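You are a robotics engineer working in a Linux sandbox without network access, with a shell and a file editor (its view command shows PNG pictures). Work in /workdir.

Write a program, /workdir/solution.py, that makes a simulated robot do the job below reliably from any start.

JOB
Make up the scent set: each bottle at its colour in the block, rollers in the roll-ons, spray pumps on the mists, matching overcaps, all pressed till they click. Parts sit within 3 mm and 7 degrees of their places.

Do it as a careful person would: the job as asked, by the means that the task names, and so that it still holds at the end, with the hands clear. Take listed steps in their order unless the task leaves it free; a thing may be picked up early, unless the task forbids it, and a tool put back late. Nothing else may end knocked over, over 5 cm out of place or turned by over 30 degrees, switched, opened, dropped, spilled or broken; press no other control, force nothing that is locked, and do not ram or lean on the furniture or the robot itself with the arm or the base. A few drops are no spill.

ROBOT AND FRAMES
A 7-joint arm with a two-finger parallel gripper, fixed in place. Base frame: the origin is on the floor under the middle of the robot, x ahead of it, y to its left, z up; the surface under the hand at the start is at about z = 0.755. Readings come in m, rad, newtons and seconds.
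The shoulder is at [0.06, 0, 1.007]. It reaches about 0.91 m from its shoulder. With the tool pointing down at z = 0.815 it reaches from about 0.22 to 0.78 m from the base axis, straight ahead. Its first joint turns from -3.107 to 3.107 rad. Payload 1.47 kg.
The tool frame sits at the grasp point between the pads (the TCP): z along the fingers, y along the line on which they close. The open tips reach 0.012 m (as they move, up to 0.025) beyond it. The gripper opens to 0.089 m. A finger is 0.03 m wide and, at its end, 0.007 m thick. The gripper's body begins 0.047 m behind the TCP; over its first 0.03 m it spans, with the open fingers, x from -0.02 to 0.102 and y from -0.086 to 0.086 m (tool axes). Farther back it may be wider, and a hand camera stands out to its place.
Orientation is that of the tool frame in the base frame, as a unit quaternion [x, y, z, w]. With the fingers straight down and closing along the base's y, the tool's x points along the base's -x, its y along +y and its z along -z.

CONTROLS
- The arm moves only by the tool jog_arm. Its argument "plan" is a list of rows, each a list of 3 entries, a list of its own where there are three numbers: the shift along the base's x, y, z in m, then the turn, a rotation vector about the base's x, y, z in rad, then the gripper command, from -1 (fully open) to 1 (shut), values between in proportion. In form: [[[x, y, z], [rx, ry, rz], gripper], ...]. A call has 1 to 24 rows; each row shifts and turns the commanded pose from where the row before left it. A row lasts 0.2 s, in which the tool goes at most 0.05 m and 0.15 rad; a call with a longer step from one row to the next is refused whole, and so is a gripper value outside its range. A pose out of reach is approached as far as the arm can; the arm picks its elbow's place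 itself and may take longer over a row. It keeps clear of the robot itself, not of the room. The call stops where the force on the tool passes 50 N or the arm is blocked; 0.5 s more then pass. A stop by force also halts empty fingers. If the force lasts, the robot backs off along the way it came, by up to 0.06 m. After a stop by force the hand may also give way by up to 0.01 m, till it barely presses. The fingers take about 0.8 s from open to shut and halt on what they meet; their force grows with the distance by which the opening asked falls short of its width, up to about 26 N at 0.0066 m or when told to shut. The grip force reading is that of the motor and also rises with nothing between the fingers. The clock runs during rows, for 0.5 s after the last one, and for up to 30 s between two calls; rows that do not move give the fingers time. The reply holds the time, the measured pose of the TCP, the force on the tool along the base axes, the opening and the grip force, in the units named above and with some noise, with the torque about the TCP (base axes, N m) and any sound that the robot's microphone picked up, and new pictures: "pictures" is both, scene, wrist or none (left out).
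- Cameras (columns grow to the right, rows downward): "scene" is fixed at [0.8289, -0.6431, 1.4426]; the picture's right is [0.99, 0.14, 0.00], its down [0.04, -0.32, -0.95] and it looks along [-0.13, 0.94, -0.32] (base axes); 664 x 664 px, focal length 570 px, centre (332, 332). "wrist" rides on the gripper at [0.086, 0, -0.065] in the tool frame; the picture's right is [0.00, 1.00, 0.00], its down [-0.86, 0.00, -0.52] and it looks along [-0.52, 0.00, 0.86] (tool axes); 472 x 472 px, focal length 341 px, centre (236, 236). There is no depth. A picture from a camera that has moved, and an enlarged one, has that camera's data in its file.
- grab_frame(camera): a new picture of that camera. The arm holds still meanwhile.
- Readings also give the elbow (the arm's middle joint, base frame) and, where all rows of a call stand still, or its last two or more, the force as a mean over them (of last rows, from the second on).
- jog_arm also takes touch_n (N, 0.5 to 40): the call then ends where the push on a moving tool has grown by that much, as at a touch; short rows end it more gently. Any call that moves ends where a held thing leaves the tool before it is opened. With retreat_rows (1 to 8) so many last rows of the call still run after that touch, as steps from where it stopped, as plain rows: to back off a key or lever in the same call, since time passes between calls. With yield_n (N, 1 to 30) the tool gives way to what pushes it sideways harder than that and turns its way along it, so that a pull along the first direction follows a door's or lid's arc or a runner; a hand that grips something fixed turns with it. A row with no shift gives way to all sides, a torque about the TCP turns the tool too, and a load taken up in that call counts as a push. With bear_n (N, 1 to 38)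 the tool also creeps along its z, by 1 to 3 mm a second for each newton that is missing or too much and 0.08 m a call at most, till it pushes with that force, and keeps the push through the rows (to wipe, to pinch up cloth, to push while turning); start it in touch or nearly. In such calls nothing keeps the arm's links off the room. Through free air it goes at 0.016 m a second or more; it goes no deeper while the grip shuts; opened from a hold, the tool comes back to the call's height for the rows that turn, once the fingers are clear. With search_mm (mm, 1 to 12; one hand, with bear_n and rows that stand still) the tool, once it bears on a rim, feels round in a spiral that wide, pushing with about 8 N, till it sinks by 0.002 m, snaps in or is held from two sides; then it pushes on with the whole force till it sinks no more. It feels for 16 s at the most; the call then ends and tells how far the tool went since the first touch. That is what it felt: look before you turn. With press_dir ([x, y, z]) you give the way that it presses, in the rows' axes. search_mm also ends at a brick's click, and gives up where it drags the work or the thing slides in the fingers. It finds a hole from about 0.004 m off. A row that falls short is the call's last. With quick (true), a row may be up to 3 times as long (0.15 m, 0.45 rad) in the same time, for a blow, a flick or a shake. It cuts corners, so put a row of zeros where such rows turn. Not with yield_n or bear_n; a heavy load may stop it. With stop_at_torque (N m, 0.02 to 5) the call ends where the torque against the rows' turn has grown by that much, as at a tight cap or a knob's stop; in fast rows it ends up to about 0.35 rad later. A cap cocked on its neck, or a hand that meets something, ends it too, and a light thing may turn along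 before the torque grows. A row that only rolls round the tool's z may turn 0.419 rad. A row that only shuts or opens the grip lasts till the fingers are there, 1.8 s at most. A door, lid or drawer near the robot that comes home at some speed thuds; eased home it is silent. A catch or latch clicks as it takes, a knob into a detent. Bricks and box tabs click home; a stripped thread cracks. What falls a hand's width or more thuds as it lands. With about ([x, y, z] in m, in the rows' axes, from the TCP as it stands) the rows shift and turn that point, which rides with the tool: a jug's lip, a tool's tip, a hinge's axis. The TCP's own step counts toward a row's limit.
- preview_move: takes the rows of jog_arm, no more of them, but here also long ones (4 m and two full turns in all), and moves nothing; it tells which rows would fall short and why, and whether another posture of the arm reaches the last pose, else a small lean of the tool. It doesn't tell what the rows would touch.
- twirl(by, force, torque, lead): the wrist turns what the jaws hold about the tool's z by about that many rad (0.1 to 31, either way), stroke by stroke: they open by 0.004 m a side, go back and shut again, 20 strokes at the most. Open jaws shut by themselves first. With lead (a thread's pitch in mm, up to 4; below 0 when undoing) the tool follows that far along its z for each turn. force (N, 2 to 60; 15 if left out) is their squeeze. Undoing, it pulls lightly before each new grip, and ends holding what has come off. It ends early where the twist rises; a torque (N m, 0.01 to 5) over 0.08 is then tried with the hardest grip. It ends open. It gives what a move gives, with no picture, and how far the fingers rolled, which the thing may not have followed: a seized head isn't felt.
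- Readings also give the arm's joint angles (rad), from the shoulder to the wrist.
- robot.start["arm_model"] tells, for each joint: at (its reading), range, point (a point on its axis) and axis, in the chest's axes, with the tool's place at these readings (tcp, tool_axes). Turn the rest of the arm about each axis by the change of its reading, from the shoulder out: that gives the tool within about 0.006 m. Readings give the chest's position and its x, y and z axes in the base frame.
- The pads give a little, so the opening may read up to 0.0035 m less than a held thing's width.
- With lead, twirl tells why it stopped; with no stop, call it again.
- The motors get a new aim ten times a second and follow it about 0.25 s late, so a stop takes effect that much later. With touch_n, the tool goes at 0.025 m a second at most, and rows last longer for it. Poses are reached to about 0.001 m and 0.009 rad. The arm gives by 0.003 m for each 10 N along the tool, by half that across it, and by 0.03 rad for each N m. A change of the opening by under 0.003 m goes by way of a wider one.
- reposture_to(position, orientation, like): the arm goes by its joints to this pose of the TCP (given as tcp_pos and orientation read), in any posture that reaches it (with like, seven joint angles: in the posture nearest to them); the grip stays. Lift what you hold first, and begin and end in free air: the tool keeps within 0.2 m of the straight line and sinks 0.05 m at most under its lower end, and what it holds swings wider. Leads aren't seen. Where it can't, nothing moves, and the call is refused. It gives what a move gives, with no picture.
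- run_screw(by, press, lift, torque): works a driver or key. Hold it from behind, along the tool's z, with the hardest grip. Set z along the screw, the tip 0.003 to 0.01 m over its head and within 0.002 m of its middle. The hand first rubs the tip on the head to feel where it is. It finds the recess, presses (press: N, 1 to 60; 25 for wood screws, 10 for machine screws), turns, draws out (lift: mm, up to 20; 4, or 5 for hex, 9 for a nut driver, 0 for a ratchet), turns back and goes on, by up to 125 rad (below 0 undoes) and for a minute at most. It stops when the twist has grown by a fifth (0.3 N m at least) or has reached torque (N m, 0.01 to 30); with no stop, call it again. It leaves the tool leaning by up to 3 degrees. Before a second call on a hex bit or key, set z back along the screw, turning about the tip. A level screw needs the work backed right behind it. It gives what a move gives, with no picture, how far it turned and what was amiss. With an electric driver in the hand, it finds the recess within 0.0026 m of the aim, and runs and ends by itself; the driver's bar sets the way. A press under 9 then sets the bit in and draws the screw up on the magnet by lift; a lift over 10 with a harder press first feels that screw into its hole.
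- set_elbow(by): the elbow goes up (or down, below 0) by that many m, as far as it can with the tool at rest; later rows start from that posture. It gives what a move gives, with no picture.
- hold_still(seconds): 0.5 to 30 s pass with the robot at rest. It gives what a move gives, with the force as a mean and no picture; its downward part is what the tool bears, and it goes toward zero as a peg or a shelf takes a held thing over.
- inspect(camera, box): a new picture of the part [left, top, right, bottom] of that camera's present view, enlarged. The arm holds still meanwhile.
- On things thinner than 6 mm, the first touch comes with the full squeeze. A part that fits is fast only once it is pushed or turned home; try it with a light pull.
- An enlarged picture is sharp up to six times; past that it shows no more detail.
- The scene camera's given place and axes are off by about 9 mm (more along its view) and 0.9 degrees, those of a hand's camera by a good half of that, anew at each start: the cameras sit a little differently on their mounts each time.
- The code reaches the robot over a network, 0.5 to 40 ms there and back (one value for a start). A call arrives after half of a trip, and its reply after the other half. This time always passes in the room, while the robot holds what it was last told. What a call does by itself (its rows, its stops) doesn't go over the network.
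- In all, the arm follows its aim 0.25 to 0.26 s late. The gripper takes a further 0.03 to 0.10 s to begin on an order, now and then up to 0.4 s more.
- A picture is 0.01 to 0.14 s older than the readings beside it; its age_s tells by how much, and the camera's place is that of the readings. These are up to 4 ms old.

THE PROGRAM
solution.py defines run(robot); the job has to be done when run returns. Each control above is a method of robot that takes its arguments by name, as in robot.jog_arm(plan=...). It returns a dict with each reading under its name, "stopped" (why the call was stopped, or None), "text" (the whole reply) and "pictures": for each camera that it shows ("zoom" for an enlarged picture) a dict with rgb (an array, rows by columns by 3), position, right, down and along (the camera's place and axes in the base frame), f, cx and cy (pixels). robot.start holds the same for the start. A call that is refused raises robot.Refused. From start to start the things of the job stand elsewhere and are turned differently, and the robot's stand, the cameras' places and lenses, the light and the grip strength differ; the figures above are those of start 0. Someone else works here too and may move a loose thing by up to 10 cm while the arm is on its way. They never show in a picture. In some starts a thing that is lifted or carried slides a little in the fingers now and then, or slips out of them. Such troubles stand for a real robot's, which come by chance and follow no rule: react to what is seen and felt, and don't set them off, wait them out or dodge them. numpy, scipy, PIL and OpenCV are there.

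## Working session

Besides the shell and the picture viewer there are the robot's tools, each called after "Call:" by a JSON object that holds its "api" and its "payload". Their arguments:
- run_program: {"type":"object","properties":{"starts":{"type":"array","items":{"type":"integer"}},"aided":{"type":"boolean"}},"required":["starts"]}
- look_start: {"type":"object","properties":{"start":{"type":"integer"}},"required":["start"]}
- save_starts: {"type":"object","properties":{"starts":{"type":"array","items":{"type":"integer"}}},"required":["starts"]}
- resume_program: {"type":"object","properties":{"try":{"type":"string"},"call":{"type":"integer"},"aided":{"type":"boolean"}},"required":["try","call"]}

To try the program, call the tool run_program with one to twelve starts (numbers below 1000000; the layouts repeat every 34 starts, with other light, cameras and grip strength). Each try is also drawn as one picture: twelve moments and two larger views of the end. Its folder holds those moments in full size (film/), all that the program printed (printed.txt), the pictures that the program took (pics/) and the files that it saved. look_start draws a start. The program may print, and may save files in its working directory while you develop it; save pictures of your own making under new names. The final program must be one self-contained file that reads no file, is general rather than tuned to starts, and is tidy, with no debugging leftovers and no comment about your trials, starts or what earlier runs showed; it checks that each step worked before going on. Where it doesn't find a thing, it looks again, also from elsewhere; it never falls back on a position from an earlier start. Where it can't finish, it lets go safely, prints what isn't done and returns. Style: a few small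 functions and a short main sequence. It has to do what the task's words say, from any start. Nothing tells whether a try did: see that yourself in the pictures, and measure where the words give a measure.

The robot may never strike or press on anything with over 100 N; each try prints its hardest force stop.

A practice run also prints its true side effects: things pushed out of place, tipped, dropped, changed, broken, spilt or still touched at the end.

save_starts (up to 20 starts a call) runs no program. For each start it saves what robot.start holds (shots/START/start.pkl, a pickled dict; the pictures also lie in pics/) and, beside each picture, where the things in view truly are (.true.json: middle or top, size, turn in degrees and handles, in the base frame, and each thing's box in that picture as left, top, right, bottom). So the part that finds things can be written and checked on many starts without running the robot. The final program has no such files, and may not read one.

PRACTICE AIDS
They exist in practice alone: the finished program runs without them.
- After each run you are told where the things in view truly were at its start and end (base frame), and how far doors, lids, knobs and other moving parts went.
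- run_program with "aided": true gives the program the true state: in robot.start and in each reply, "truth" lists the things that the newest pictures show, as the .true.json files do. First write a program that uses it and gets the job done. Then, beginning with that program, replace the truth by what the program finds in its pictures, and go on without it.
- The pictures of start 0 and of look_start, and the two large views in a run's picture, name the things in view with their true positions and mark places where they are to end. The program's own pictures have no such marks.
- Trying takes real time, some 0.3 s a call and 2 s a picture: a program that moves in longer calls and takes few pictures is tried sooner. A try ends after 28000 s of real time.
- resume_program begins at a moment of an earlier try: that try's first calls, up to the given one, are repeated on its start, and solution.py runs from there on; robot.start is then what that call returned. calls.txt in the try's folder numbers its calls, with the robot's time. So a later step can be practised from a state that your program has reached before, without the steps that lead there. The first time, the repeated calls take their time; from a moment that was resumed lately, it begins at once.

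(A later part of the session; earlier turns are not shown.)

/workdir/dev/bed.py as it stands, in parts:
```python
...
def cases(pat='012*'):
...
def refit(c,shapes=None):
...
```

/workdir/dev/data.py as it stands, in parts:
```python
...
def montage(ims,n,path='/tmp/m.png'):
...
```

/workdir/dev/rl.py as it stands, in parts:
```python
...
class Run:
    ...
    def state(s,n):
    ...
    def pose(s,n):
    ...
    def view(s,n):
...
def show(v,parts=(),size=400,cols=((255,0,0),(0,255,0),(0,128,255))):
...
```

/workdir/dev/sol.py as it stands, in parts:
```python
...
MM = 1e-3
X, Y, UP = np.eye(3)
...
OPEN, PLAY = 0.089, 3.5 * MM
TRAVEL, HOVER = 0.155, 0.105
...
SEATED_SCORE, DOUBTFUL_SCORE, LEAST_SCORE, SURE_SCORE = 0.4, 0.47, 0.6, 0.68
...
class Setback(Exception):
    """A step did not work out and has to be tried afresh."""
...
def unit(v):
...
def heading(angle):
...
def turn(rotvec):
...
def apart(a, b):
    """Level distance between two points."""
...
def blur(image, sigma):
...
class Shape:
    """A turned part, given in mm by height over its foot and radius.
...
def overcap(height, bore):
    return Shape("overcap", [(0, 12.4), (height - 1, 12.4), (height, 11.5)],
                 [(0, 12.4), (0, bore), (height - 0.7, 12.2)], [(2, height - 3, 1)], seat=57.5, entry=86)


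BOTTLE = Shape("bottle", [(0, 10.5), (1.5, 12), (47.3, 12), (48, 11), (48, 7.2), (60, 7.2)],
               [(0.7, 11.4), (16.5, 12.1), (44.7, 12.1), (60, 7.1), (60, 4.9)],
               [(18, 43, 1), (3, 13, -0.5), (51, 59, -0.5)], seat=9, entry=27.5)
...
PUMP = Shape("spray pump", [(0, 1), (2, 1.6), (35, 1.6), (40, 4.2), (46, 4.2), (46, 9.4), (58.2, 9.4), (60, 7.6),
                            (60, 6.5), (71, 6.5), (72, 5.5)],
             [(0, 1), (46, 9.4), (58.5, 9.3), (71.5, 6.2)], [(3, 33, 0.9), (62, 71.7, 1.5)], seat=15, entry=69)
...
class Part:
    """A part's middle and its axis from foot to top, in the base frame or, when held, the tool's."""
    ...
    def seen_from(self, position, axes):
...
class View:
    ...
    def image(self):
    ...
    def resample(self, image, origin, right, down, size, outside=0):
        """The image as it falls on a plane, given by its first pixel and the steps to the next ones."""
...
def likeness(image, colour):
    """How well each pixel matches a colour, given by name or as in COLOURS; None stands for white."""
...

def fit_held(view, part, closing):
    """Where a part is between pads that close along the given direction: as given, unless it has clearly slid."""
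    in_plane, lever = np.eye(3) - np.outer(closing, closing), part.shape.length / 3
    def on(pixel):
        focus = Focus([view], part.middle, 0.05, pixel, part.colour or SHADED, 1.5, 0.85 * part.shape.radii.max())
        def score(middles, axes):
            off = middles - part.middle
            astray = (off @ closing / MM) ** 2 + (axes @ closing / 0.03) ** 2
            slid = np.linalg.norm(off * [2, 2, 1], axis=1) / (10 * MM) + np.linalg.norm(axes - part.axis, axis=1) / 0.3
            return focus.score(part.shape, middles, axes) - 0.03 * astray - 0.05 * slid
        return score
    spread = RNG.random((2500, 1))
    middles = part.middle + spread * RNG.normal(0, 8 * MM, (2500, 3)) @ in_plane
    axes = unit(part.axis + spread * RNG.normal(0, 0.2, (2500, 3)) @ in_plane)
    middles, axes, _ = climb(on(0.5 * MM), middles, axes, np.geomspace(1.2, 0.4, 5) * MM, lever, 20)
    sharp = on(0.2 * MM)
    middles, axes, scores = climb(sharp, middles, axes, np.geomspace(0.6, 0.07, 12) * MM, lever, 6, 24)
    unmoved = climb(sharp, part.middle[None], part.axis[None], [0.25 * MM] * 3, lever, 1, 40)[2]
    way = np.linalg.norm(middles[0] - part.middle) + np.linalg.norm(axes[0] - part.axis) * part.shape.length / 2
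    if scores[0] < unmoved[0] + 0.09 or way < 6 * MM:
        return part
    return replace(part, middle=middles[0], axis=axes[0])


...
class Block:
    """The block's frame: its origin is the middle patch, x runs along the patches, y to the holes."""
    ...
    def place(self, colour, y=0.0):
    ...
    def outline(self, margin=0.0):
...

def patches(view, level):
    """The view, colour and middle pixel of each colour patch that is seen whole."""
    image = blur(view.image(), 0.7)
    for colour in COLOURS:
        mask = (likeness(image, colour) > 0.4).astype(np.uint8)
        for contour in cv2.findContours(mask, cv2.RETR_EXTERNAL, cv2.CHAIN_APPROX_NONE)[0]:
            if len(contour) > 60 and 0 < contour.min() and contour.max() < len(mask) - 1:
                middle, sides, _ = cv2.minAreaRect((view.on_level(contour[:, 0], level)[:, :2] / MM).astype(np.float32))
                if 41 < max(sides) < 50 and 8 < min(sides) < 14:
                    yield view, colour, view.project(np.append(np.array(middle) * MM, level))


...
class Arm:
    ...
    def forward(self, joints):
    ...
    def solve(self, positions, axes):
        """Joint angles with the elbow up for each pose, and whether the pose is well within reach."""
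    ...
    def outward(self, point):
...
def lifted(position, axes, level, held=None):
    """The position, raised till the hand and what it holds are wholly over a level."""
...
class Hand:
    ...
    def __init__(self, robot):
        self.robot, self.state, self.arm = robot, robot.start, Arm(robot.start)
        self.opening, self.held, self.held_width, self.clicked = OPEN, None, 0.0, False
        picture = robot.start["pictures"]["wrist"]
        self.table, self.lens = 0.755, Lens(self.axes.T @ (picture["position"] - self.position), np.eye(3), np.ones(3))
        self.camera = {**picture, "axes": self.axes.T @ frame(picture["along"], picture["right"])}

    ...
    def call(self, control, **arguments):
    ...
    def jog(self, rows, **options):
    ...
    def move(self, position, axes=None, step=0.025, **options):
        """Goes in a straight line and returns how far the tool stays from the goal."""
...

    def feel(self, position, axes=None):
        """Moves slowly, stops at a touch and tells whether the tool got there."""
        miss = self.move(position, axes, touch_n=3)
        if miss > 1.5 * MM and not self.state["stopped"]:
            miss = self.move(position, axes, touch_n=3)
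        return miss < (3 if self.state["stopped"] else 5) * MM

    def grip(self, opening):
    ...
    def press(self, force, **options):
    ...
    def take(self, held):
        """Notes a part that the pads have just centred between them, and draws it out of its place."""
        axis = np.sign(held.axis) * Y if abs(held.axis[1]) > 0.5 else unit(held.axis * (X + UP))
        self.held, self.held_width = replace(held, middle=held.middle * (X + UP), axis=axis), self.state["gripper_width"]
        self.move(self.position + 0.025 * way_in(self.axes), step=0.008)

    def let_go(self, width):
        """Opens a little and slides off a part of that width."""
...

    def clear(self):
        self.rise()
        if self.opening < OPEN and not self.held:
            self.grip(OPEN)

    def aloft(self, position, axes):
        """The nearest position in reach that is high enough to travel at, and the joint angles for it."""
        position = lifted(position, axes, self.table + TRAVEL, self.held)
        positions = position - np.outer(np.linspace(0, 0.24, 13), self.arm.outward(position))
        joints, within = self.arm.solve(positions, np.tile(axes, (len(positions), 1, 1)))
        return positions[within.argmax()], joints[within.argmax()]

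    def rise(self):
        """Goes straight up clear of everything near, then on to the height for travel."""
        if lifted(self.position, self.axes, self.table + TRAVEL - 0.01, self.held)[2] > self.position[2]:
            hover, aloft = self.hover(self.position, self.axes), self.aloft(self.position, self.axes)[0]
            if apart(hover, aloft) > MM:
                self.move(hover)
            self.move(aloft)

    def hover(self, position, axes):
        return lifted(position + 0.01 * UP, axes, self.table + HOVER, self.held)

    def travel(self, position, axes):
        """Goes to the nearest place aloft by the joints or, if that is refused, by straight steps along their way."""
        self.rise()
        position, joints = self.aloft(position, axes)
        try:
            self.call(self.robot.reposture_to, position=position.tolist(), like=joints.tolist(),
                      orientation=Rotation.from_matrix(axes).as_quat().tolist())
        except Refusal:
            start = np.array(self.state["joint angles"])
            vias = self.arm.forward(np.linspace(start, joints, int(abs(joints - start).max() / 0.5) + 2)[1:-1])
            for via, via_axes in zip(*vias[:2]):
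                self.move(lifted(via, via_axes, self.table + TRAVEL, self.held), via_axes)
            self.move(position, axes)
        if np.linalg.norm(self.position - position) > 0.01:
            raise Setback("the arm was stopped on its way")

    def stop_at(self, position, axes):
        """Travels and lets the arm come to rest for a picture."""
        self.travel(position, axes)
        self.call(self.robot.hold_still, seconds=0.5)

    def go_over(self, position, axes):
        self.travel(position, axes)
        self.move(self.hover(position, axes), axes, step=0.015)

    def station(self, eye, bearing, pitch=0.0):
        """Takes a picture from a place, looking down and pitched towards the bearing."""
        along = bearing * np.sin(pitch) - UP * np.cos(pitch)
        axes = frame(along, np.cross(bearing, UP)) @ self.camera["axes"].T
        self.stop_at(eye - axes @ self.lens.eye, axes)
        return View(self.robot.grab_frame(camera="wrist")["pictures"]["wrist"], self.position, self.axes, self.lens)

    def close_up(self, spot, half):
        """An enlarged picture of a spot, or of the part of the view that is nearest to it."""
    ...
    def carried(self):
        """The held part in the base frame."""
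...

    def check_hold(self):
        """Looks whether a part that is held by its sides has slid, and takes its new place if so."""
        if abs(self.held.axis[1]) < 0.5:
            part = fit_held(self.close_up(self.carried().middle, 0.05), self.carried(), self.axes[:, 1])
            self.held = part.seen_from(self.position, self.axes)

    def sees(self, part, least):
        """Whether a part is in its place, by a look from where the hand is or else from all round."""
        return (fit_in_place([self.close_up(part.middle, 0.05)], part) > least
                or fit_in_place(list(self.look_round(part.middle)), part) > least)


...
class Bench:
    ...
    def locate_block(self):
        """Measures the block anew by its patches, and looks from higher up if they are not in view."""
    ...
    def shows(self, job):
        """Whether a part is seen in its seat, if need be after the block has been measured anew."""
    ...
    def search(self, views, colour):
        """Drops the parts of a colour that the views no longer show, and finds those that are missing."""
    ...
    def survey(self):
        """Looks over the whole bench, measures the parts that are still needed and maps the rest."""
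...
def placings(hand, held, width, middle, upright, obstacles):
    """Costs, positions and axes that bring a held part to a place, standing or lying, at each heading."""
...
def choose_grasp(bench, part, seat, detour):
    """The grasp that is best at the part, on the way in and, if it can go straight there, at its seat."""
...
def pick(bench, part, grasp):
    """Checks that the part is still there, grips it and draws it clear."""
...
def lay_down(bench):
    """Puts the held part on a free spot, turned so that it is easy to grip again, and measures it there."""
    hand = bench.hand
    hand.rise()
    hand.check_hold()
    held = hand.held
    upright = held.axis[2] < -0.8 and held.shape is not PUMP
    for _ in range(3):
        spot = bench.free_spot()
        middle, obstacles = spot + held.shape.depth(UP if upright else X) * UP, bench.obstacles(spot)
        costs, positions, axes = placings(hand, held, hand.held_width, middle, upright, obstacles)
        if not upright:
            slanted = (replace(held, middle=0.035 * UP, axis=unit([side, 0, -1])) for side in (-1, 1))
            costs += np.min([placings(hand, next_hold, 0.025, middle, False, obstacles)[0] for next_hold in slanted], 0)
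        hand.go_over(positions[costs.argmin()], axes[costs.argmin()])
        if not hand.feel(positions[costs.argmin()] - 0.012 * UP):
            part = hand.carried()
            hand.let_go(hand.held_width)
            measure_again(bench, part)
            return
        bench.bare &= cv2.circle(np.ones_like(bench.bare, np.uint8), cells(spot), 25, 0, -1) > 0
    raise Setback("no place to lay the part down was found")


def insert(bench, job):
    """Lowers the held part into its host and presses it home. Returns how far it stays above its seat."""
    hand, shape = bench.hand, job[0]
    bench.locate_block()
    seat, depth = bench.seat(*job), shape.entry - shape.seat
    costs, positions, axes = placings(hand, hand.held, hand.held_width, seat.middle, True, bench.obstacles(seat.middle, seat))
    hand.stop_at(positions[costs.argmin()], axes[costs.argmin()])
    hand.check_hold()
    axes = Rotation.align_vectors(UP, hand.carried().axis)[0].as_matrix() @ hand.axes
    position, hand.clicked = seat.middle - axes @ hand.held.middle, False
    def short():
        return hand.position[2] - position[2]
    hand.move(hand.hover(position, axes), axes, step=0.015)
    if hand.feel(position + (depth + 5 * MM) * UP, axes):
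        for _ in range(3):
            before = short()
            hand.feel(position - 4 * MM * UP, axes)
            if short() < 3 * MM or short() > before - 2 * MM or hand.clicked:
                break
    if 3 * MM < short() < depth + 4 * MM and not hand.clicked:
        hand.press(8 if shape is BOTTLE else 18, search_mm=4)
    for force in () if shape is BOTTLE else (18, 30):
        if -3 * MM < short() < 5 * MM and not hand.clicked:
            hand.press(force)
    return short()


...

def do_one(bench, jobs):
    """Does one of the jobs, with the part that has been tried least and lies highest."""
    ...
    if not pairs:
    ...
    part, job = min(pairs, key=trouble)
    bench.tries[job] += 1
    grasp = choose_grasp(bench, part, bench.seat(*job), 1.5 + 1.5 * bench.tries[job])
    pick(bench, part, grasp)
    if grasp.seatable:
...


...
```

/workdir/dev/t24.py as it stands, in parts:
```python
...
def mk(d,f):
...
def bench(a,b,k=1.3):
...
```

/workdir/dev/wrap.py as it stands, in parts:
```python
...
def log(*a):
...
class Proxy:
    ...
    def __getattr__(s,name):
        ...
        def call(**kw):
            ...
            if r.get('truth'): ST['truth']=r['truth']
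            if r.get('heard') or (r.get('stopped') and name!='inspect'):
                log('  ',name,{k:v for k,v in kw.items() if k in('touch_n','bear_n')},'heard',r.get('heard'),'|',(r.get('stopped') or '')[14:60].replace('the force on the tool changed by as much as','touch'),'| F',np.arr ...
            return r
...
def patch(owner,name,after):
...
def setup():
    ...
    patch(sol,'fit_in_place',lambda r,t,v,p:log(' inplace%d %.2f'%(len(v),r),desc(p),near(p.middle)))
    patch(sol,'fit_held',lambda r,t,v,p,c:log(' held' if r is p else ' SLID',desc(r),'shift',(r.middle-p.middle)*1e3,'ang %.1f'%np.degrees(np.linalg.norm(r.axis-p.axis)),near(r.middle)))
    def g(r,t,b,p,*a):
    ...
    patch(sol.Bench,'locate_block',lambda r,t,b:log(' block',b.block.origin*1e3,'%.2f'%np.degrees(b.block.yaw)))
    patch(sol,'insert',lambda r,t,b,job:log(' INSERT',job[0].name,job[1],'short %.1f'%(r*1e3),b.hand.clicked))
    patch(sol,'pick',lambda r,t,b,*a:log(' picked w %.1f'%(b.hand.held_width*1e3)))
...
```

View /workdir/runs/013_start78/film.png

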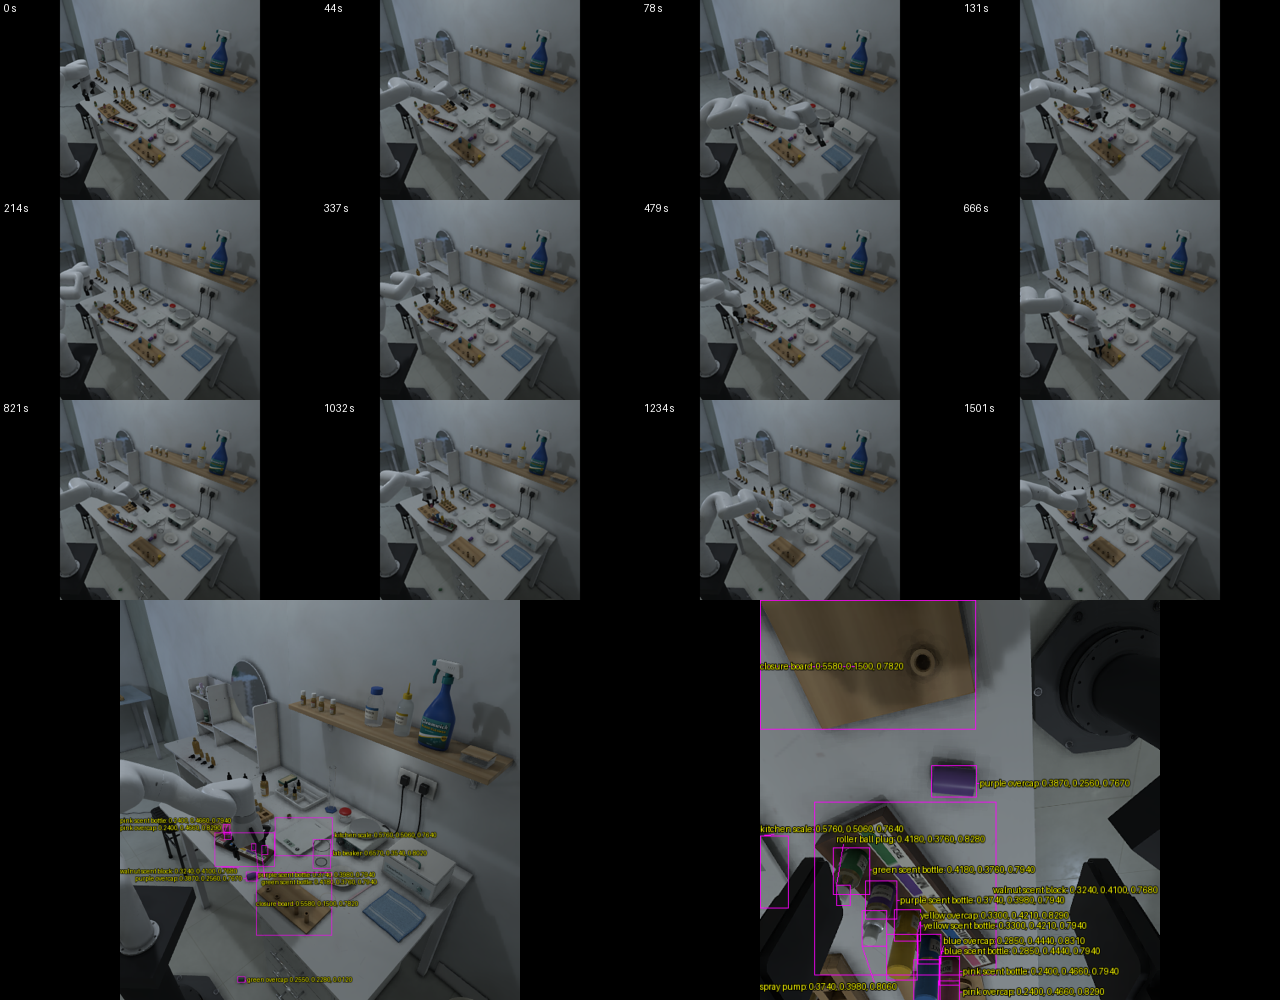

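```bash
cd /workdir/dev; python - <<'E'
import re,glob,numpy as np
for f in sorted(glob.glob('/workdir/runs/013*/log.txt')):
    n=0
    for l in open(f):
        m=re.search(r'(held|SLID) .*d\[(.*?)\] tilt (\d+)',l)
        if m:
            n+=1; d=np.array(m[2].split(),float)
            if m[1]=='SLID' or np.linalg.norm(d)>2.2 or int(m[3])>4:
                if '78' not in f or int(l.split()[0][1:])<830: print(f[-10:-8],re.sub(' +',' ',l.strip())[:160])
        if 'thud' in l or 'left the tool' in l: print(f[-10:-8],re.sub(' +',' ',l.strip())[:150])
E
cat > t48.py <<'E'
from rl import *
r=Run('013_start78'); ims=[]
for n in (820,869,918): v=r.view(n); ims.append(show(v,size=450))
montage(ims,3)
E
python t48.py
```

```text
70 [484 637s] held spray None [580.2 156.9 919.3] ax 90 sc 0.79 shift [0. 0. 0.] ang 0.0 ~spray pump d[ 0.2 -1.1 0.3] tilt 90
70 [510 680s] held spray None [627.3 112. 918.7] ax 90 sc 0.77 shift [0. 0. 0.] ang 0.0 ~spray pump d[ 0.3 -0. -0.3] tilt 90
75 [739 971s] held overca pink [332.1 455.1 925.9] ax 0 sc 0.79 shift [0. 0. 0.] ang 0.0 ~pink overcap d[ 0.1 0.1 -3.1] tilt 0
78 [308 384s] held bottle green [421.7 385.7 939.7] ax 0 sc 0.72 shift [0. 0. 0.] ang 0.0 ~green scent bottle d[0.7 0.7 3.7] tilt 0
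78 [320 416s] SLID bottle green [416.2 375. 933.2] ax 1 sc 0.72 shift [-1.6 -2. -6.2] ang 0.4 ~green scent bottle d[-0.8 -2. -1.8] tilt 0
78 [456 623s] held spray None [581.9 50.2 917.4] ax 89 sc 0.67 shift [0. 0. 0.] ang 0.0 ~spray pump d[-0.1 0.2 -0.6] tilt 90
78 [552 776s] reposture_to {} heard thud, thud, thud | left the tool; the commanded pose is now the | F [ 0. -0.3 0. ] z 959.3
78 [789 1057s] held overca purple [582.5 249.8 921.2] ax 89 sc 0.90 shift [0. 0. 0.] ang 0.0 ~purple overcap d[ 0.5 -0.2 -0.8] tilt 90
78 [820 1106s] SLID overca purple [372.7 398.7 921. ] ax 1 sc 0.93 shift [-1.5 0.9 -7.3] ang 1.4 ~purple overcap d[-2.3 1.7 -7. ] tilt 2
81 [270 330s] held bottle yellow [412.7 477.9 939.1] ax 0 sc 0.74 shift [0. 0. 0.] ang 0.0 ~yellow scent bottle d[-0.3 -0.1 3.1] tilt 1
81 [358 467s] held bottle pink [269.7 762.3 920.6] ax 91 sc 0.74 shift [0. 0. 0.] ang 0.0 ~pink scent bottle d[-0.3 -0.7 -0.4] tilt 91
81 [450 604s] reposture_to {} heard thud | left the tool; the commanded pose is now the | F [-2.3 3.9 1.5] z 974.8
81 [633 827s] held spray None [625.2 213.8 924.8] ax 90 sc 0.73 shift [0. 0. 0.] ang 0.0 ~spray pump d[ 0.2 -0.2 -0.2] tilt 90
81 [702 944s] reposture_to {} heard thud | left the tool; the commanded pose is now the | F [-0.4 0.1 -0.2] z 959.8
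81 [902 1183s] held overca pink [684.8 304.9 927.9] ax 88 sc 0.92 shift [0. 0. 0.] ang 0.0 ~pink overcap d[-0.2 -0.1 0.9] tilt 89
83 [553 758s] held spray None [571.6 -1.7 919. ] ax 90 sc 0.79 shift [0. 0. 0.] ang 0.0 ~spray pump d[-0.4 0.3 0. ] tilt 90
83 [696 980s] held overca blue [501. 266.4 926. ] ax 90 sc 0.85 shift [0. 0. 0.] ang 0.0 ~blue overcap d[-0. -0.6 -1. ] tilt 90
85 [509 686s] held spray None [607.2 64.6 919.4] ax 89 sc 0.84 shift [0. 0. 0.] ang 0.0 ~spray pump d[-0.8 0.6 -1.6] tilt 90
86 [368 486s] held bottle pink [176.5 726.3 937.1] ax 69 sc 0.77 shift [0. 0. 0.] ang 0.0 ~pink scent bottle d[ 0.5 0.3 -0.9] tilt 70
86 [535 738s] held overca blue [265.2 490.7 928.1] ax 0 sc 0.74 shift [0. 0. 0.] ang 0.0 ~blue overcap d[ 0.2 0.7 26.1] tilt 0
86 [625 876s] held overca green [560.4 310.9 921.5] ax 89 sc 0.80 shift [0. 0. 0.] ang 0.0 ~green overcap d[ 0.4 -0.1 0.5] tilt 90
86 [655 927s] held overca green [369.4 383.2 932.8] ax 0 sc 0.87 shift [0. 0. 0.] ang 0.0 ~green overcap d[-0.6 2.2 -1.2] tilt 3
86 [667 961s] SLID overca green [370.4 379.4 932.8] ax 9 sc 0.87 shift [ 0.7 -3.5 -0.7] ang 8.4 ~green overcap d[-0.6 -0.6 -1.2] tilt 3
89 [308 388s] held bottle green [549.4 353.9 939.8] ax 0 sc 0.71 shift [0. 0. 0.] ang 0.0 ~green scent bottle d[ 0.4 -0.1 5.8] tilt 0
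89 [320 420s] held bottle green [544.6 347.3 939.8] ax 0 sc 0.71 shift [0. 0. 0.] ang 0.0 ~green scent bottle d[0.6 0.3 5.8] tilt 0
89 [327 447s] held bottle green [543.9 338.3 931. ] ax 0 sc 0.71 shift [0. 0. 0.] ang 0.0 ~green scent bottle d[-0.1 0.3 6. ] tilt 0
89 [416 585s] held bottle pink [308.5 697.3 920.7] ax 92 sc 0.78 shift [0. 0. 0.] ang 0.0 ~pink scent bottle d[0.5 0.3 0.7] tilt 91
89 [447 633s] jog_arm {} heard None | 4: the held thing left the tool; the commande | F [0.2 0.8 1.9] z 853.4
89 [669 894s] held spray None [725.9 62.7 918. ] ax 90 sc 0.80 shift [0. 0. 0.] ang 0.0 ~spray pump d[-0.1 0.7 -1. ] tilt 90
89 [722 979s] SLID spray None [444.9 456.5 949. ] ax 5 sc 0.83 shift [0.7 0.1 3.1] ang 5.3 ~spray pump d[1.9 0.5 0. ] tilt 3
89 [835 1151s] held overca pink [775.9 175.2 926.6] ax 90 sc 0.88 shift [0. 0. 0.] ang 0.0 ~pink overcap d[-0.1 -0.8 -0.4] tilt 90
```

View /tmp/m.png

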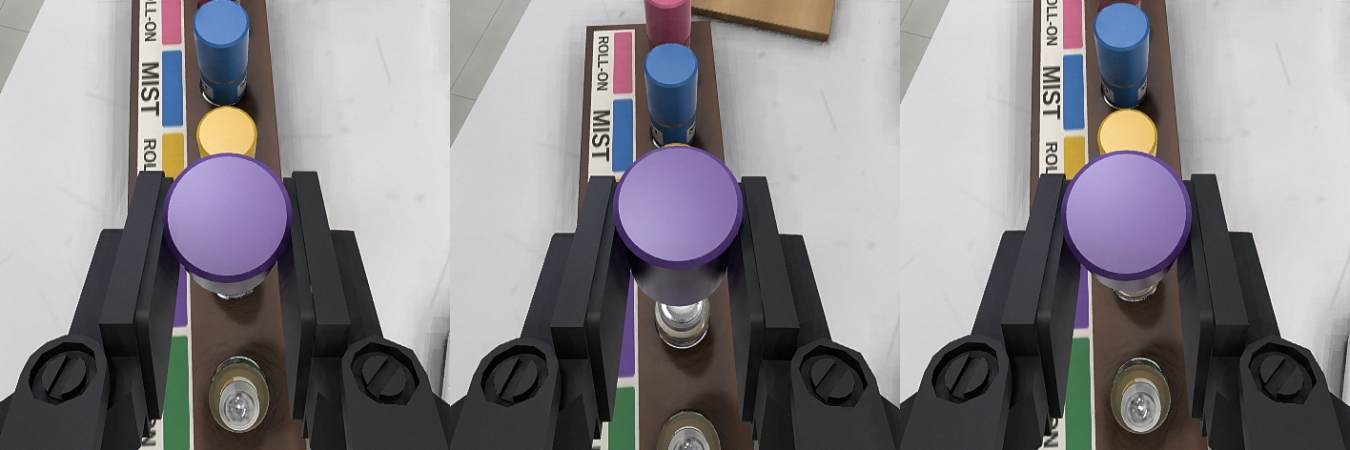

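```bash
cd /workdir/dev; python - <<'E'
from rl import *
import re
for d in sorted(glob.glob('/workdir/runs/013*')):
    r=Run(os.path.basename(d))
    for i,c in enumerate(r.calls):
        if c[1].get('search_mm'):
            p0=r.pose(i)[0]; p1=r.pose(i+1)[0]
            t=c[2]['text']; t=[l for l in t.split('\n') if not re.match(r'(clock|tcp_pos|orientation|ft_force|wrist_t|gripper_w|grasp_f|joint|elbow|chest|truth|mean|force)',l)]
            print(d[-2:],i+1,c[1]['bear_n'],(p1-p0)*1e3,'%.1fs'%(c[2]['clock']-r.state(i)['clock']),' '.join(t)[:260])
E
python lg.py 013_start89 | cut -c1-150 | head -60
```

```text
75 323 8 [ -0.9  -1.2 -16.4] 3.2s the tool went since the first touch: [-0.0008, -0.0013, -0.0163] stopped in row 7: it sank and bears again, or is held from two sides; the commanded pose is now the measured one
77 415 8 [  0.3  -3.5 -16.9] 18.3s the tool went since the first touch: [0.0002, -0.0026, 0.0001]
77 440 18 [ 1.4  0.5 -6.6] 2.5s the tool went since the first touch: [0.0006, 0.0001, -0.0009] heard: snap stopped in row 7: it sank and bears again, or is held from two sides; the commanded pose is now the measured one
78 313 8 [-3.5 -6.3 -0.1] 17.1s the tool went since the first touch: [-0.0033, -0.0066, 0.0]
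78 326 8 [ -1.3  -1.5 -16.9] 3.1s the tool went since the first touch: [-0.0015, -0.0014, -0.0167] stopped in row 7: it sank and bears again, or is held from two sides; the commanded pose is now the measured one
78 374 8 [  1.   -4.9 -14.7] 17.9s the tool went since the first touch: [0.0011, -0.0048, -0.0002]
78 825 18 [ 1.  -0.8  0. ] 17.1s the tool went since the first touch: [0.0002, -0.0011, -0.0001]
78 837 18 [ 0.4  0.4 -0.4] 17.1s the tool went since the first touch: [-0.0001, 0.0, -0.0001]
78 874 18 [ 0.8 -0.9 -0.6] 17.1s the tool went since the first touch: [0.0004, -0.0011, -0.0002]
78 886 18 [ 0.8 -1.1 -0.6] 17.1s the tool went since the first touch: [0.0003, -0.0014, -0.0002]
78 923 18 [ 0.6  1.  -0.2] 17.1s the tool went since the first touch: [0.0003, 0.0004, -0.0002]
78 936 18 [ 0.4  0.7 -0.5] 17.1s the tool went since the first touch: [0.0001, -0.0002, -0.0003]
78 973 18 [ 0.7  0.5 -0.2] 17.1s the tool went since the first touch: [0.0002, -0.0001, -0.0002]
78 985 18 [ 0.   0.  -0.3] 17.1s the tool went since the first touch: [-0.0001, -0.0004, -0.0002]
81 276 8 [-1.3 -0.5  0.1] 7.4s the tool went since the first touch: [-0.0014, -0.0008, 0.0001] stopped in row 7: it sank and bears again, or is held from two sides; the commanded pose is now the measured one
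81 344 8 [  0.2  -0.2 -16.5] 2.8s the tool went since the first touch: [0.0001, -0.0001, -0.0159] stopped in row 7: it sank and bears again, or is held from two sides; the commanded pose is now the measured one
83 423 8 [ -1.1   1.6 -14.8] 5.3s the tool went since the first touch: [-0.0014, 0.0012, -0.0149] stopped in row 7: it sank and bears again, or is held from two sides; the commanded pose is now the measured one
86 308 8 [ -1.1  -1.8 -16.2] 6.6s the tool went since the first touch: [-0.0011, -0.0019, -0.016] stopped in row 7: it sank and bears again, or is held from two sides; the commanded pose is now the measured one
86 540 18 [ 1.   3.1 -1.1] 3.9s the tool went since the first touch: [0.0008, 0.0031, -0.0008] heard: snap stopped in row 7: it sank and bears again, or is held from two sides; the commanded pose is now the measured one
86 660 18 [-1.1 -0.8 -5. ] 17.1s the tool went since the first touch: [-0.001, -0.0007, -0.0049]
89 313 8 [-2.4 -6.8  0.2] 17.1s the tool went since the first touch: [-0.0025, -0.0066, 0.0002]
89 325 8 [-1.5 -4.8 -0.1] 17.1s the tool went since the first touch: [-0.002, -0.0051, 0.0]
292 GRASP bottle green [144.6 688.3 785.5] ax 0 sc 0.71 cost 0.05 direct w 24 tilt 0 roll 0 a 0 [1. -0. 18.5] t 1.1
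308 held bottle green [549.4 353.9 939.8] ax 0 sc 0.71 ~green bottle d[0.4 -0.1 5.8] tilt 0
311 {t3} | 2: T | F [0.2 -0.1 -0.1] z 817.6
312 {t3} | 1: T | F [-0.3 -1.4 0.1] z 817.6
313 INSERT bottle green short 6.4 False
320 held bottle green [544.6 347.3 939.8] ax 0 sc 0.71 ~green bottle d[0.6 0.3 5.8] tilt 0
323 {t3} | 2: T | F [-0.2 -0.2 0.6] z 817.6
324 {t3} | 1: T | F [-0.2 -0.9 0.8] z 817.6
325 INSERT bottle green short 6.1 False
325 SETBACK the bottle did not go in
327 held bottle green [543.9 338.3 931. ] ax 0 sc 0.71 ~green bottle d[-0.1 0.3 6. ] tilt 0
330 {t3} | 5: T | F [-0.2 0. 0.3] z 808.5
343 fit [294. 408.6 790.4] -> bottle green [294.1 408.5 785.2] ax 0 sc 0.75 3 ~green bottle d[0.1 0.5 0.2] tilt 0
343 LAID DOWN
389 GRASP bottle pink [309.4 696.8 766.3] ax 91 sc 0.80 cost 4.03 RESTAGE w 24 tilt 14 roll -0 a 105 [14. 0. 21.5] t 0.8
394 {t3} | 5: T | F [0. -0.1 2.1] z 787.0
407 fit [309.4 696.8 766.3] -> bottle pink [308.9 697.3 767.1] ax 91 sc 0.78 3 ~pink bottle d[-0.1 0.3 0.1] tilt 91
407 SETBACK met something on the way
407 GRASP bottle pink [308.9 697.3 767.1] ax 91 sc 0.78 cost 6.22 RESTAGE w 24 tilt 51 roll -0 a 142 [4. 0. 31.5] t 1.1
416 held bottle pink [308.5 697.3 920.7] ax 92 sc 0.78 ~pink bottle d[0.5 0.3 0.7] tilt 91
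417 REFUSED 
426 {t3} | 5: T | F [0.5 -0.2 -0.4] z 784.2
439 fit [291.9 409. 767.9] -> bottle pink [292.8 409.2 766.6] ax 92 sc 0.87 3 ~pink bottle d[-0.2 0.2 -0.4] tilt 91
439 LAID DOWN
439 GRASP bottle pink [292.8 409.2 766.6] ax 92 sc 0.87 cost 1.53 direct w 24 tilt 47 roll 0 a -45 [2. -0. 27.5] t 0.6
447 {} | 4: the held thing left the tool; the commande | F [0.2 0.8 1.9] z 853.4
447 SETBACK the part slipped out of the fingers
566 fit [289. 408. 776.3] -> bottle pink [297.6 399.6 766.7] ax 91 sc 0.85 3 ~pink bottle d[-0.4 0.6 -0.3] tilt 91
566 SURVEY cpu 22 table 754.3 11 loose; missing []
```

```bash
cd /workdir/dev; cp sol.py sol_v3.py; cat > ed3.py <<'E'
s=open('sol.py').read()
def rep(a,b,n=1):
    global s
    assert s.count(a)==n,(s.count(a),a); s=s.replace(a,b)
def between(a,b,new):
    global s
    i=s.index(a); j=s.index(b,i); s=s[:i]+new+s[j:]
# in-hand look
rep('''def fit_held(view, part, closing):
    """Where a part is between pads that close along the given direction: as given, unless it has clearly slid."""''',
'''def fit_held(view, part, closing, least):
    """Where a part is between pads that close along a direction: as given, unless it is seen to have slid that far."""''')
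rep('''    way = np.linalg.norm(middles[0] - part.middle) + np.linalg.norm(axes[0] - part.axis) * part.shape.length / 2
    if scores[0] < unmoved[0] + 0.09 or way < 6 * MM:
''','''    sight, swung = unit(part.middle - view.eye), (axes[0] - part.axis) * part.shape.length / 2
    way = sum(np.linalg.norm(np.cross(shift, sight)) for shift in (middles[0] - part.middle, swung))
    if scores[0] < unmoved[0] + 15 * least or way < least:
''')
between('''    def check_hold(self):''','''    def sees(''','''    def check_hold(self, least):
        """Looks whether a part that is held by its sides has slid so far since the grip, and takes its new place."""
        self.held = self.gripped
        if abs(self.held.axis[1]) < 0.5:
            part = fit_held(self.close_up(self.carried().middle, 0.05), self.carried(), self.axes[:, 1], least)
            self.held = part.seen_from(self.position, self.axes)

''')
rep('''        self.opening, self.held, self.held_width, self.clicked = OPEN, None, 0.0, False
''','''        self.opening, self.held, self.gripped, self.held_width, self.clicked = OPEN, None, None, 0.0, False
''')
rep('''        self.held, self.held_width = replace(held, middle=held.middle * (X + UP), axis=axis), self.state["gripper_width"]
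''','''        self.held = self.gripped = replace(held, middle=held.middle * (X + UP), axis=axis)
        self.held_width = self.state["gripper_width"]
''')
rep('''    def feel(self, position, axes=None):''','''    def feel(self, position, axes=None, force=3):''')
rep("touch_n=3)","touch_n=force)",2)
# travel
between('''    def clear(self):''','''    def stop_at(''','''    def clear(self):
        self.rise(TRAVEL)
        if self.opening < OPEN and not self.held:
            self.grip(OPEN)

    def aloft(self, position, axes, height):
        """The nearest position in reach that is so high over the table, and the joint angles for it."""
        position = lifted(position, axes, self.table + height, self.held)
        positions = position - np.outer(np.linspace(0, 0.24, 13), self.arm.outward(position))
        joints, within = self.arm.solve(positions, np.tile(axes, (len(positions), 1, 1)))
        return positions[within.argmax()], joints[within.argmax()]

    def rise(self, height):
        """Goes straight up clear of everything near, then on to a height over the table."""
        if lifted(self.position, self.axes, self.table + height - 5 * MM, self.held)[2] > self.position[2]:
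            hover, aloft = self.hover(self.position, self.axes), self.aloft(self.position, self.axes, height)[0]
            if apart(hover, aloft) > MM:
                self.move(hover)
            self.move(aloft)

    def hover(self, position, axes):
        return lifted(position, axes, self.table + HOVER, self.held)

    def swing(self, position, axes, joints):
        self.call(self.robot.reposture_to, position=position.tolist(), like=joints.tolist(),
                  orientation=Rotation.from_matrix(axes).as_quat().tolist())

    def glide(self, position, axes, joints):
        """Goes gently in a straight line, turning the tool the way that leads to these joint angles."""
        start = np.array(self.state["joint angles"])
        count = int(max(np.linalg.norm(joints - start) / 0.08, np.linalg.norm(position - self.position) / 0.025)) + 2
        turns = self.arm.forward(np.linspace(start, joints, count))[1]
        turns[0], turns[-1] = self.axes, axes
        shifts = np.diff(self.hover(np.linspace(self.position, position, count), turns), axis=0)
        rows = list(zip(shifts, Rotation.from_matrix(turns[1:] @ turns[:-1].swapaxes(1, 2)).as_rotvec()))
        for first in range(0, len(rows), 24):
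            if self.jog(rows[first:first + 24], touch_n=None)["stopped"]:
                return

    def travel(self, position, axes):
        """Goes over a place: low and gently with a part, else by the joints. If one way fails, the other is tried."""
        for way, height in [(self.glide, HOVER), (self.swing, TRAVEL)][::1 if self.held else -1]:
            self.rise(height)
            goal, joints = self.aloft(position, axes, height)
            with suppress(Refusal):
                way(goal, axes, joints)
            if np.linalg.norm(self.position - goal) < 0.012 and np.trace(self.axes.T @ axes) > 2.99:
                return
        raise Setback("the arm did not get to its goal")

'''.replace(", touch_n=None",""))
rep('''        self.move(self.hover(position, axes), axes, step=0.015)

    def station(''','''        self.move(self.hover(position, axes), axes, step=0.015)

    def look(self):
        return View(self.robot.grab_frame(camera="wrist")["pictures"]["wrist"], self.position, self.axes, self.lens)

    def station(''')
rep('''        return View(self.robot.grab_frame(camera="wrist")["pictures"]["wrist"], self.position, self.axes, self.lens)

    def close_up(''','''        return self.look()

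    def close_up(''')
rep('''    hand.rise()
    hand.check_hold()
''','''    hand.rise(HOVER)
    hand.check_hold(6 * MM)
''')
rep('''def patches(view, level):''','''    def unmoved(self, view):
        """Whether a view shows a good part of some patch in its place, with none of its colour beside it."""
        along, across = (MM * heading(self.yaw + angle) for angle in (0, np.pi / 2))
        for colour in self.order:
            corner = self.place(colour) - 27 * along - 10 * across
            seen = view.resample(likeness(blur(view.image(), 0.7), colour), corner, along, across, (55, 21)) > 0.4
            if seen.sum() > 200 and seen.sum() < seen[3:-3, 3:-3].sum() + 10:
                return True
        return False


def patches(view, level):''')
rep('''np.nan)


    def unmoved''','''np.nan)

    def unmoved''')
between('''def insert(bench, job):''','''def do_one(''','''def bring(bench, job):
    """Carries the held part over its seat, and makes sure that the block is still where it was."""
    hand = bench.hand
    for _ in range(2):
        seat = bench.seat(*job)
        obstacles = bench.obstacles(seat.middle, seat)
        costs, positions, axes = placings(hand, hand.held, hand.held_width, seat.middle, True, obstacles)
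        hand.go_over(positions[costs.argmin()], axes[costs.argmin()])
        if _ or bench.block.unmoved(hand.look()):
            return
        bench.locate_block()


def insert(hand, seat):
    """Lowers the held part into its host and presses it home. Returns whether it is there.

    The part may sit some millimetres higher or lower in the fingers than it is thought to.
    """
    depth, axes = seat.shape.entry - seat.shape.seat, Rotation.align_vectors(UP, hand.carried().axis)[0].as_matrix() @ hand.axes
    position, hand.clicked = seat.middle - axes @ hand.held.middle, False
    def short_by(low, high):
        return not hand.clicked and low < hand.position[2] - position[2] < high
    outside = min(0.6 * depth, 10 * MM), depth + 10 * MM
    hand.feel(position + (depth + 7 * MM) * UP, axes)
    for force in (3, 8, 8):
        if short_by(*outside):
            hand.feel(position - 7 * MM * UP, axes, force)
    if short_by(*outside):
        hand.press(8 if seat.shape is BOTTLE else 18, search_mm=4)
    if seat.shape is BOTTLE:
        return short_by(-6 * MM, 10 * MM)
    for force in (18, 30):
        if short_by(-6 * MM, 10 * MM):
            hand.press(force)
    return hand.clicked or short_by(-6 * MM, 3 * MM)


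def fit_part(bench, job):
    """Seats the held part and lets go of it, checking by depth, click and a look that it is home."""
    hand, shape = bench.hand, job[0]
    for least_slide in (6 * MM, 2 * MM, np.inf):
        bring(bench, job)
        hand.check_hold(least_slide)
        if insert(hand, bench.seat(*job)):
            part, clicked = hand.carried(), hand.clicked
            hand.let_go(hand.held_width)
            if (clicked or shape is BOTTLE) and bench.shows(job):
                bench.done.append(job)
                return
            bench.loose.append(replace(part, score=LEAST_SCORE))
            raise Setback(f"the {shape.name} did not go home")
        bench.locate_block()
    raise Setback(f"the {shape.name} did not go in")


''')
rep('''    bench.tries[job] += 1
    grasp =''','''    bench.tries[job] += 1
    bench.locate_block()
    grasp =''')
open('sol.py','w').write(s)
E
python ed3.py; cat > t49.py <<'E'
from rl import *
import re
for pat in ('012','013'):
  ok=[];bad=[]
  for d in sorted(glob.glob(f'/workdir/runs/{pat}*')):
    r=Run(os.path.basename(d)); B=r.survey(r.surveys[0])[0]; L=open(d+'/log.txt').read().split('\n'); o=''
    for i,l in enumerate(L):
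        m=re.match(r'\[(\d+) \d+s\]  block \[(.*?)\] (\S+)',l)
        if m and re.search('held|SLID',L[i+1]+L[i+2]):
            n=int(re.match(r'\[(\d+)',next(x for x in L[i+1:] if re.search('held|SLID',x)))[1])
            b=Block(np.array(m[2].split(),float)*1e-3,np.radians(float(m[3])),B.order); v=r.view(n)
            ok.append(b.unmoved(v)); o+='.x'[not ok[-1]]
            for a in np.arange(4)*1.6+.3: bad.append(Block(b.origin+.012*heading(a),b.yaw,b.order).unmoved(v))
    print(d[-2:],o,end=' ')
  print(pat,np.mean(ok),np.mean(bad))
E
OMP_NUM_THREADS=1 python t49.py
```

```text
34 ......x 35 ............... 37 .........xx....x 38 .......xxx....xxxx 39 ..x.....xx..... 40 .......xx....x.............. 42 .........x..x.. 46 ....x.....x..... 48 xx.......xx..... 50 ..x.....xx.. 60 .....x.....x 61 .........x..... 012 0.8324324324324325 0.010810810810810811
70 ........xx....x 75 ........xx..... 77 .........x....x 78 .........x............ 79 ........x...... 81 ....x..xxx.... 83 .........x..... 85 xx.....xxx..x.. 86 ....x...xx...x.. 87 ..xx.x........x 88 ........xx..... 89 ..........xx..... 013 0.8306878306878307 0.005291005291005291
```

```bash
cd /workdir/dev; cat > ed4.py <<'E'
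exec(open('ed3.py').read().split('# in-hand look')[0])
between('''def bring(bench, job):''','''def insert(''','''def bring(bench, job):
    """Carries the held part over its seat."""
    hand, seat = bench.hand, bench.seat(*job)
    costs, positions, axes = placings(hand, hand.held, hand.held_width, seat.middle, True, bench.obstacles(seat.middle, seat))
    hand.go_over(positions[costs.argmin()], axes[costs.argmin()])


''')
rep('''        bring(bench, job)
        hand.check_hold(least_slide)''','''        bring(bench, job)
        if not bench.block.unmoved(hand.look()):
            bench.locate_block()
            bring(bench, job)
        hand.check_hold(least_slide)''')
open('sol.py','w').write(s)
E
python ed4.py; cat > t50.py <<'E'
from bed import *
import sol
from multiprocessing import Pool
def cap2(height,bore): return Shape("overcap", [(0, 12.4), (height - 1, 12.4), (height, 11.5)],[(0, 12.4), (0, bore), (height - 1, 12.4),(height,11.5)], [(2, height - 3, 1)], seat=57.5, entry=86)
def cap3(height,bore): return Shape("overcap", [(0, 12.4), (height - 1, 12.4), (height, 11.5)],[(0, 12.4), (0, bore), (height - 1.2, 12.4),(height,11.2)], [(2, height - 3, 1)], seat=57.5, entry=86)
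V=[(sol.ROLL_ON_CAP,sol.MIST_CAP),(cap2(33,8.8),cap2(37,10.6)),(cap3(33,8.8),cap3(37,10.6))]
C=[c for c in cases('013*') if c['true'] and c['ok'] and c['shape']=='overca'][::2]
def job(c):
    out=[]
    for v in V:
        p=refit(c,[v[c['colour'] in('blue','purple')]])[0]; out.append([p.score,*(p.middle-c['tm'])*1e3])
    return out
if __name__=='__main__':
    with Pool(2) as P: R=np.array(P.map(job,C))
    np.set_printoptions(precision=2)
    st=np.array([c['tilt']<45 for c in C])
    for k in range(3):
        for m in (st,~st): print(k,m.sum(),'score',R[m,k,0].mean().round(2),R[m,k,0].min().round(2),'err',R[m,k,1:].mean(0),R[m,k,1:].std(0))
    r=Run('013_start78')
    for n,mid in ((820,[374.2,397.8,928.3]),(869,[373.8,397.8,928.9]),(918,[373.8,397.7,928]),(968,[373.7,397.6,928.3])):
        for v in V:
            p=Part(v[1],'purple',np.array(mid)*1e-3,UP); q=fit_held(r.view(n),p,r.pose(n)[1][:,1],1e-9); print(n,(q.middle-p.middle)*1e3,np.degrees(np.linalg.norm(q.axis-UP)).round(1),fit_held(r.view(n),p,r.pose(n)[1][:,1],.002) is p,end=' | ')
        print()
E
OMP_NUM_THREADS=1 python t50.py
```

```text
0 28 score 0.74 0.62 err [-0.02  0.03  0.1 ] [0.27 0.31 0.3 ]
0 8 score 0.9 0.85 err [-0.08 -0.16  0.13] [0.29 0.28 0.4 ]
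1 28 score 0.74 0.64 err [-0.04  0.03  0.58] [0.28 0.32 0.28]
1 8 score 0.89 0.84 err [-0.06 -0.17  0.14] [0.24 0.28 0.32]
2 28 score 0.74 0.63 err [-0.02  0.02  0.58] [0.27 0.31 0.3 ]
2 8 score 0.9 0.85 err [-0.08 -0.12  0.11] [0.23 0.27 0.31]
820 [-1.48  0.91 -5.16] 1.4 True | 820 [-0.87  0.73 -1.93] 2.6 True | 820 [-0.73  0.67 -0.72] 2.8 True | 
869 [-0.38  0.31 -3.71] 4.0 False | 869 [ 0.61 -0.25 -0.3 ] 2.1 True | 869 [ 0.75 -0.29  0.3 ] 1.8 True | 
918 [-1.82  1.11 -7.  ] 1.5 True | 918 [-1.08  1.04 -1.96] 3.1 False | 918 [-0.9   1.09 -0.21] 3.7 False | 
968 [-1.78  1.22 -4.87] 1.8 True | 968 [-1.35  0.85 -2.44] 3.4 False | 968 [-1.19  0.78 -0.82] 3.9 False | 
```

```bash
cd /workdir/dev; cat > ed5.py <<'E'
exec(open('ed3.py').read().split('# in-hand look')[0])
rep('''[(0, 12.4), (0, bore), (height - 0.7, 12.2)], [(2, height - 3, 1)], seat=57.5, entry=86)''','''[(0, 12.4), (0, bore), (height - 1.2, 12.4), (height, 11.2)], [(2, height - 3, 1)], seat=57.5, entry=86)''')
open('sol.py','w').write(s)
s=open('wrap.py').read()
rep("lambda r,t,v,p,c:log(' held'","lambda r,t,v,p,c,l:log(' held'")
rep('''lambda r,t,b,job:log(' INSERT',job[0].name,job[1],'short %.1f'%(r*1e3),b.hand.clicked))''','''lambda r,t,h,seat:log(' INSERT',seat.shape.name,r,'off',(h.carried().middle-seat.middle)*1e3,h.clicked))
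    patch(sol.Block,'unmoved',lambda r,t,*a:r or log(' unconfirmed'))
    patch(sol.Hand,'glide',lambda r,t,h,p,a,j:(np.linalg.norm(h.position-p)>.005 or np.trace(h.axes.T@a)<2.997) and log(' GLIDE MISS',(h.position-p)*1e3,np.trace(h.axes.T@a),np.array(h.state['joint angles']),j))''')
rep("if k in('touch_n','bear_n')","if k in('touch_n','bear_n','search_mm')")
rep("if r.get('heard') or (r.get('stopped') and name!='inspect'):","if r.get('heard') or kw.get('bear_n') or (r.get('stopped') and name!='inspect'):")
open('wrap.py','w').write(s)
E
python ed5.py; cat > t51.py <<'E'
"""kinematic fake robot: smoke test of a whole cycle"""
from t24 import *
import sol
class Fake:
    class Refused(Exception): pass
    def __init__(s,b): s.st=dict(b.hand.state); s.arm=b.hand.arm; s.n=0; s.w=None; s.t=0
    def put(s,p,A):
        s.st=dict(s.st,tcp_pos=p,orientation=Rotation.from_matrix(A).as_quat(),stopped=None,heard='snap'); s.st['joint angles']=s.arm.solve(p[None],A[None])[0][0]; return s.st
    def jog_arm(s,plan,**k):
        assert 1<=len(plan)<=24; p=np.array(s.st['tcp_pos']); A=Rotation.from_quat(s.st['orientation']).as_matrix()
        for d,r,g in plan:
            assert np.linalg.norm(d)<.05 and np.linalg.norm(r)<.15,(d,r); p=p+d; A=turn(np.array(r))@A
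        s.t+=.2*len(plan)+.5; s.st['gripper_width']=max((1-g)/2*.089,s.w); return s.put(p,A)
    def reposture_to(s,position,orientation,like): return s.put(np.array(position),Rotation.from_quat(orientation).as_matrix())
    def hold_still(s,seconds): return s.st
b,_=mk('013_start87','survey%d'%Run('013_start87').surveys[0]); f=Fake(b); h=b.hand; h.robot=f; b.known_table=[*b.block.outline(.04),*(p.middle for p in b.loose)]
h.close_up=h.look=lambda *a:None; sol.fit_in_place=lambda *a:1; sol.fit_held=lambda v,p,*a:p; b.locate_block=lambda:None; Block.unmoved=lambda *a:True
for p in list(b.loose):
    job=(p.shape,p.colour or ('blue' if p.shape is PUMP else 'pink')); g=choose_grasp(b,p,b.seat(*job),3); f.w=g.width-.0005; pick(b,p,g); f.t=0
    if g.seatable: bring(b,job); t=f.t; r=insert(h,b.seat(*job)); print(p.shape.name,'carry %.1fs'%t,r,(h.carried().middle-b.seat(*job).middle)*1e3); h.let_go(h.held_width)
    else: sol.measure_again=lambda *a:0; h.feel=lambda *a:False; lay_down(b); del h.feel; print('laid',f.t)
E
OMP_NUM_THREADS=1 python t51.py
```

```text
overcap carry 6.1s True [ 0.   0.  35.5]
bottle carry 6.9s False [ 0.   0.  25.5]
overcap carry 3.9s True [ 0.   0.  35.5]
bottle carry 4.3s False [ 0.   0.  25.5]
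overcap carry 5.5s True [ 0.   0.  35.5]
bottle carry 9.2s False [ 0.   0.  25.5]
overcap carry 5.1s True [ 0.   0.  35.5]
bottle carry 4.1s False [ 0.   0.  25.5]
overcap carry 5.7s True [ 0.   0.  35.5]
bottle carry 5.3s False [ 0.   0.  25.5]
roller carry 4.7s True [ 0.   0.  14.3]
roller carry 5.7s True [ 0.   0.  14.3]
spray pump carry 11.6s True [ 0.  0. 61.]
roller carry 4.3s True [ 0.   0.  14.3]
spray pump carry 4.9s True [ 0.  0. 61.]
```

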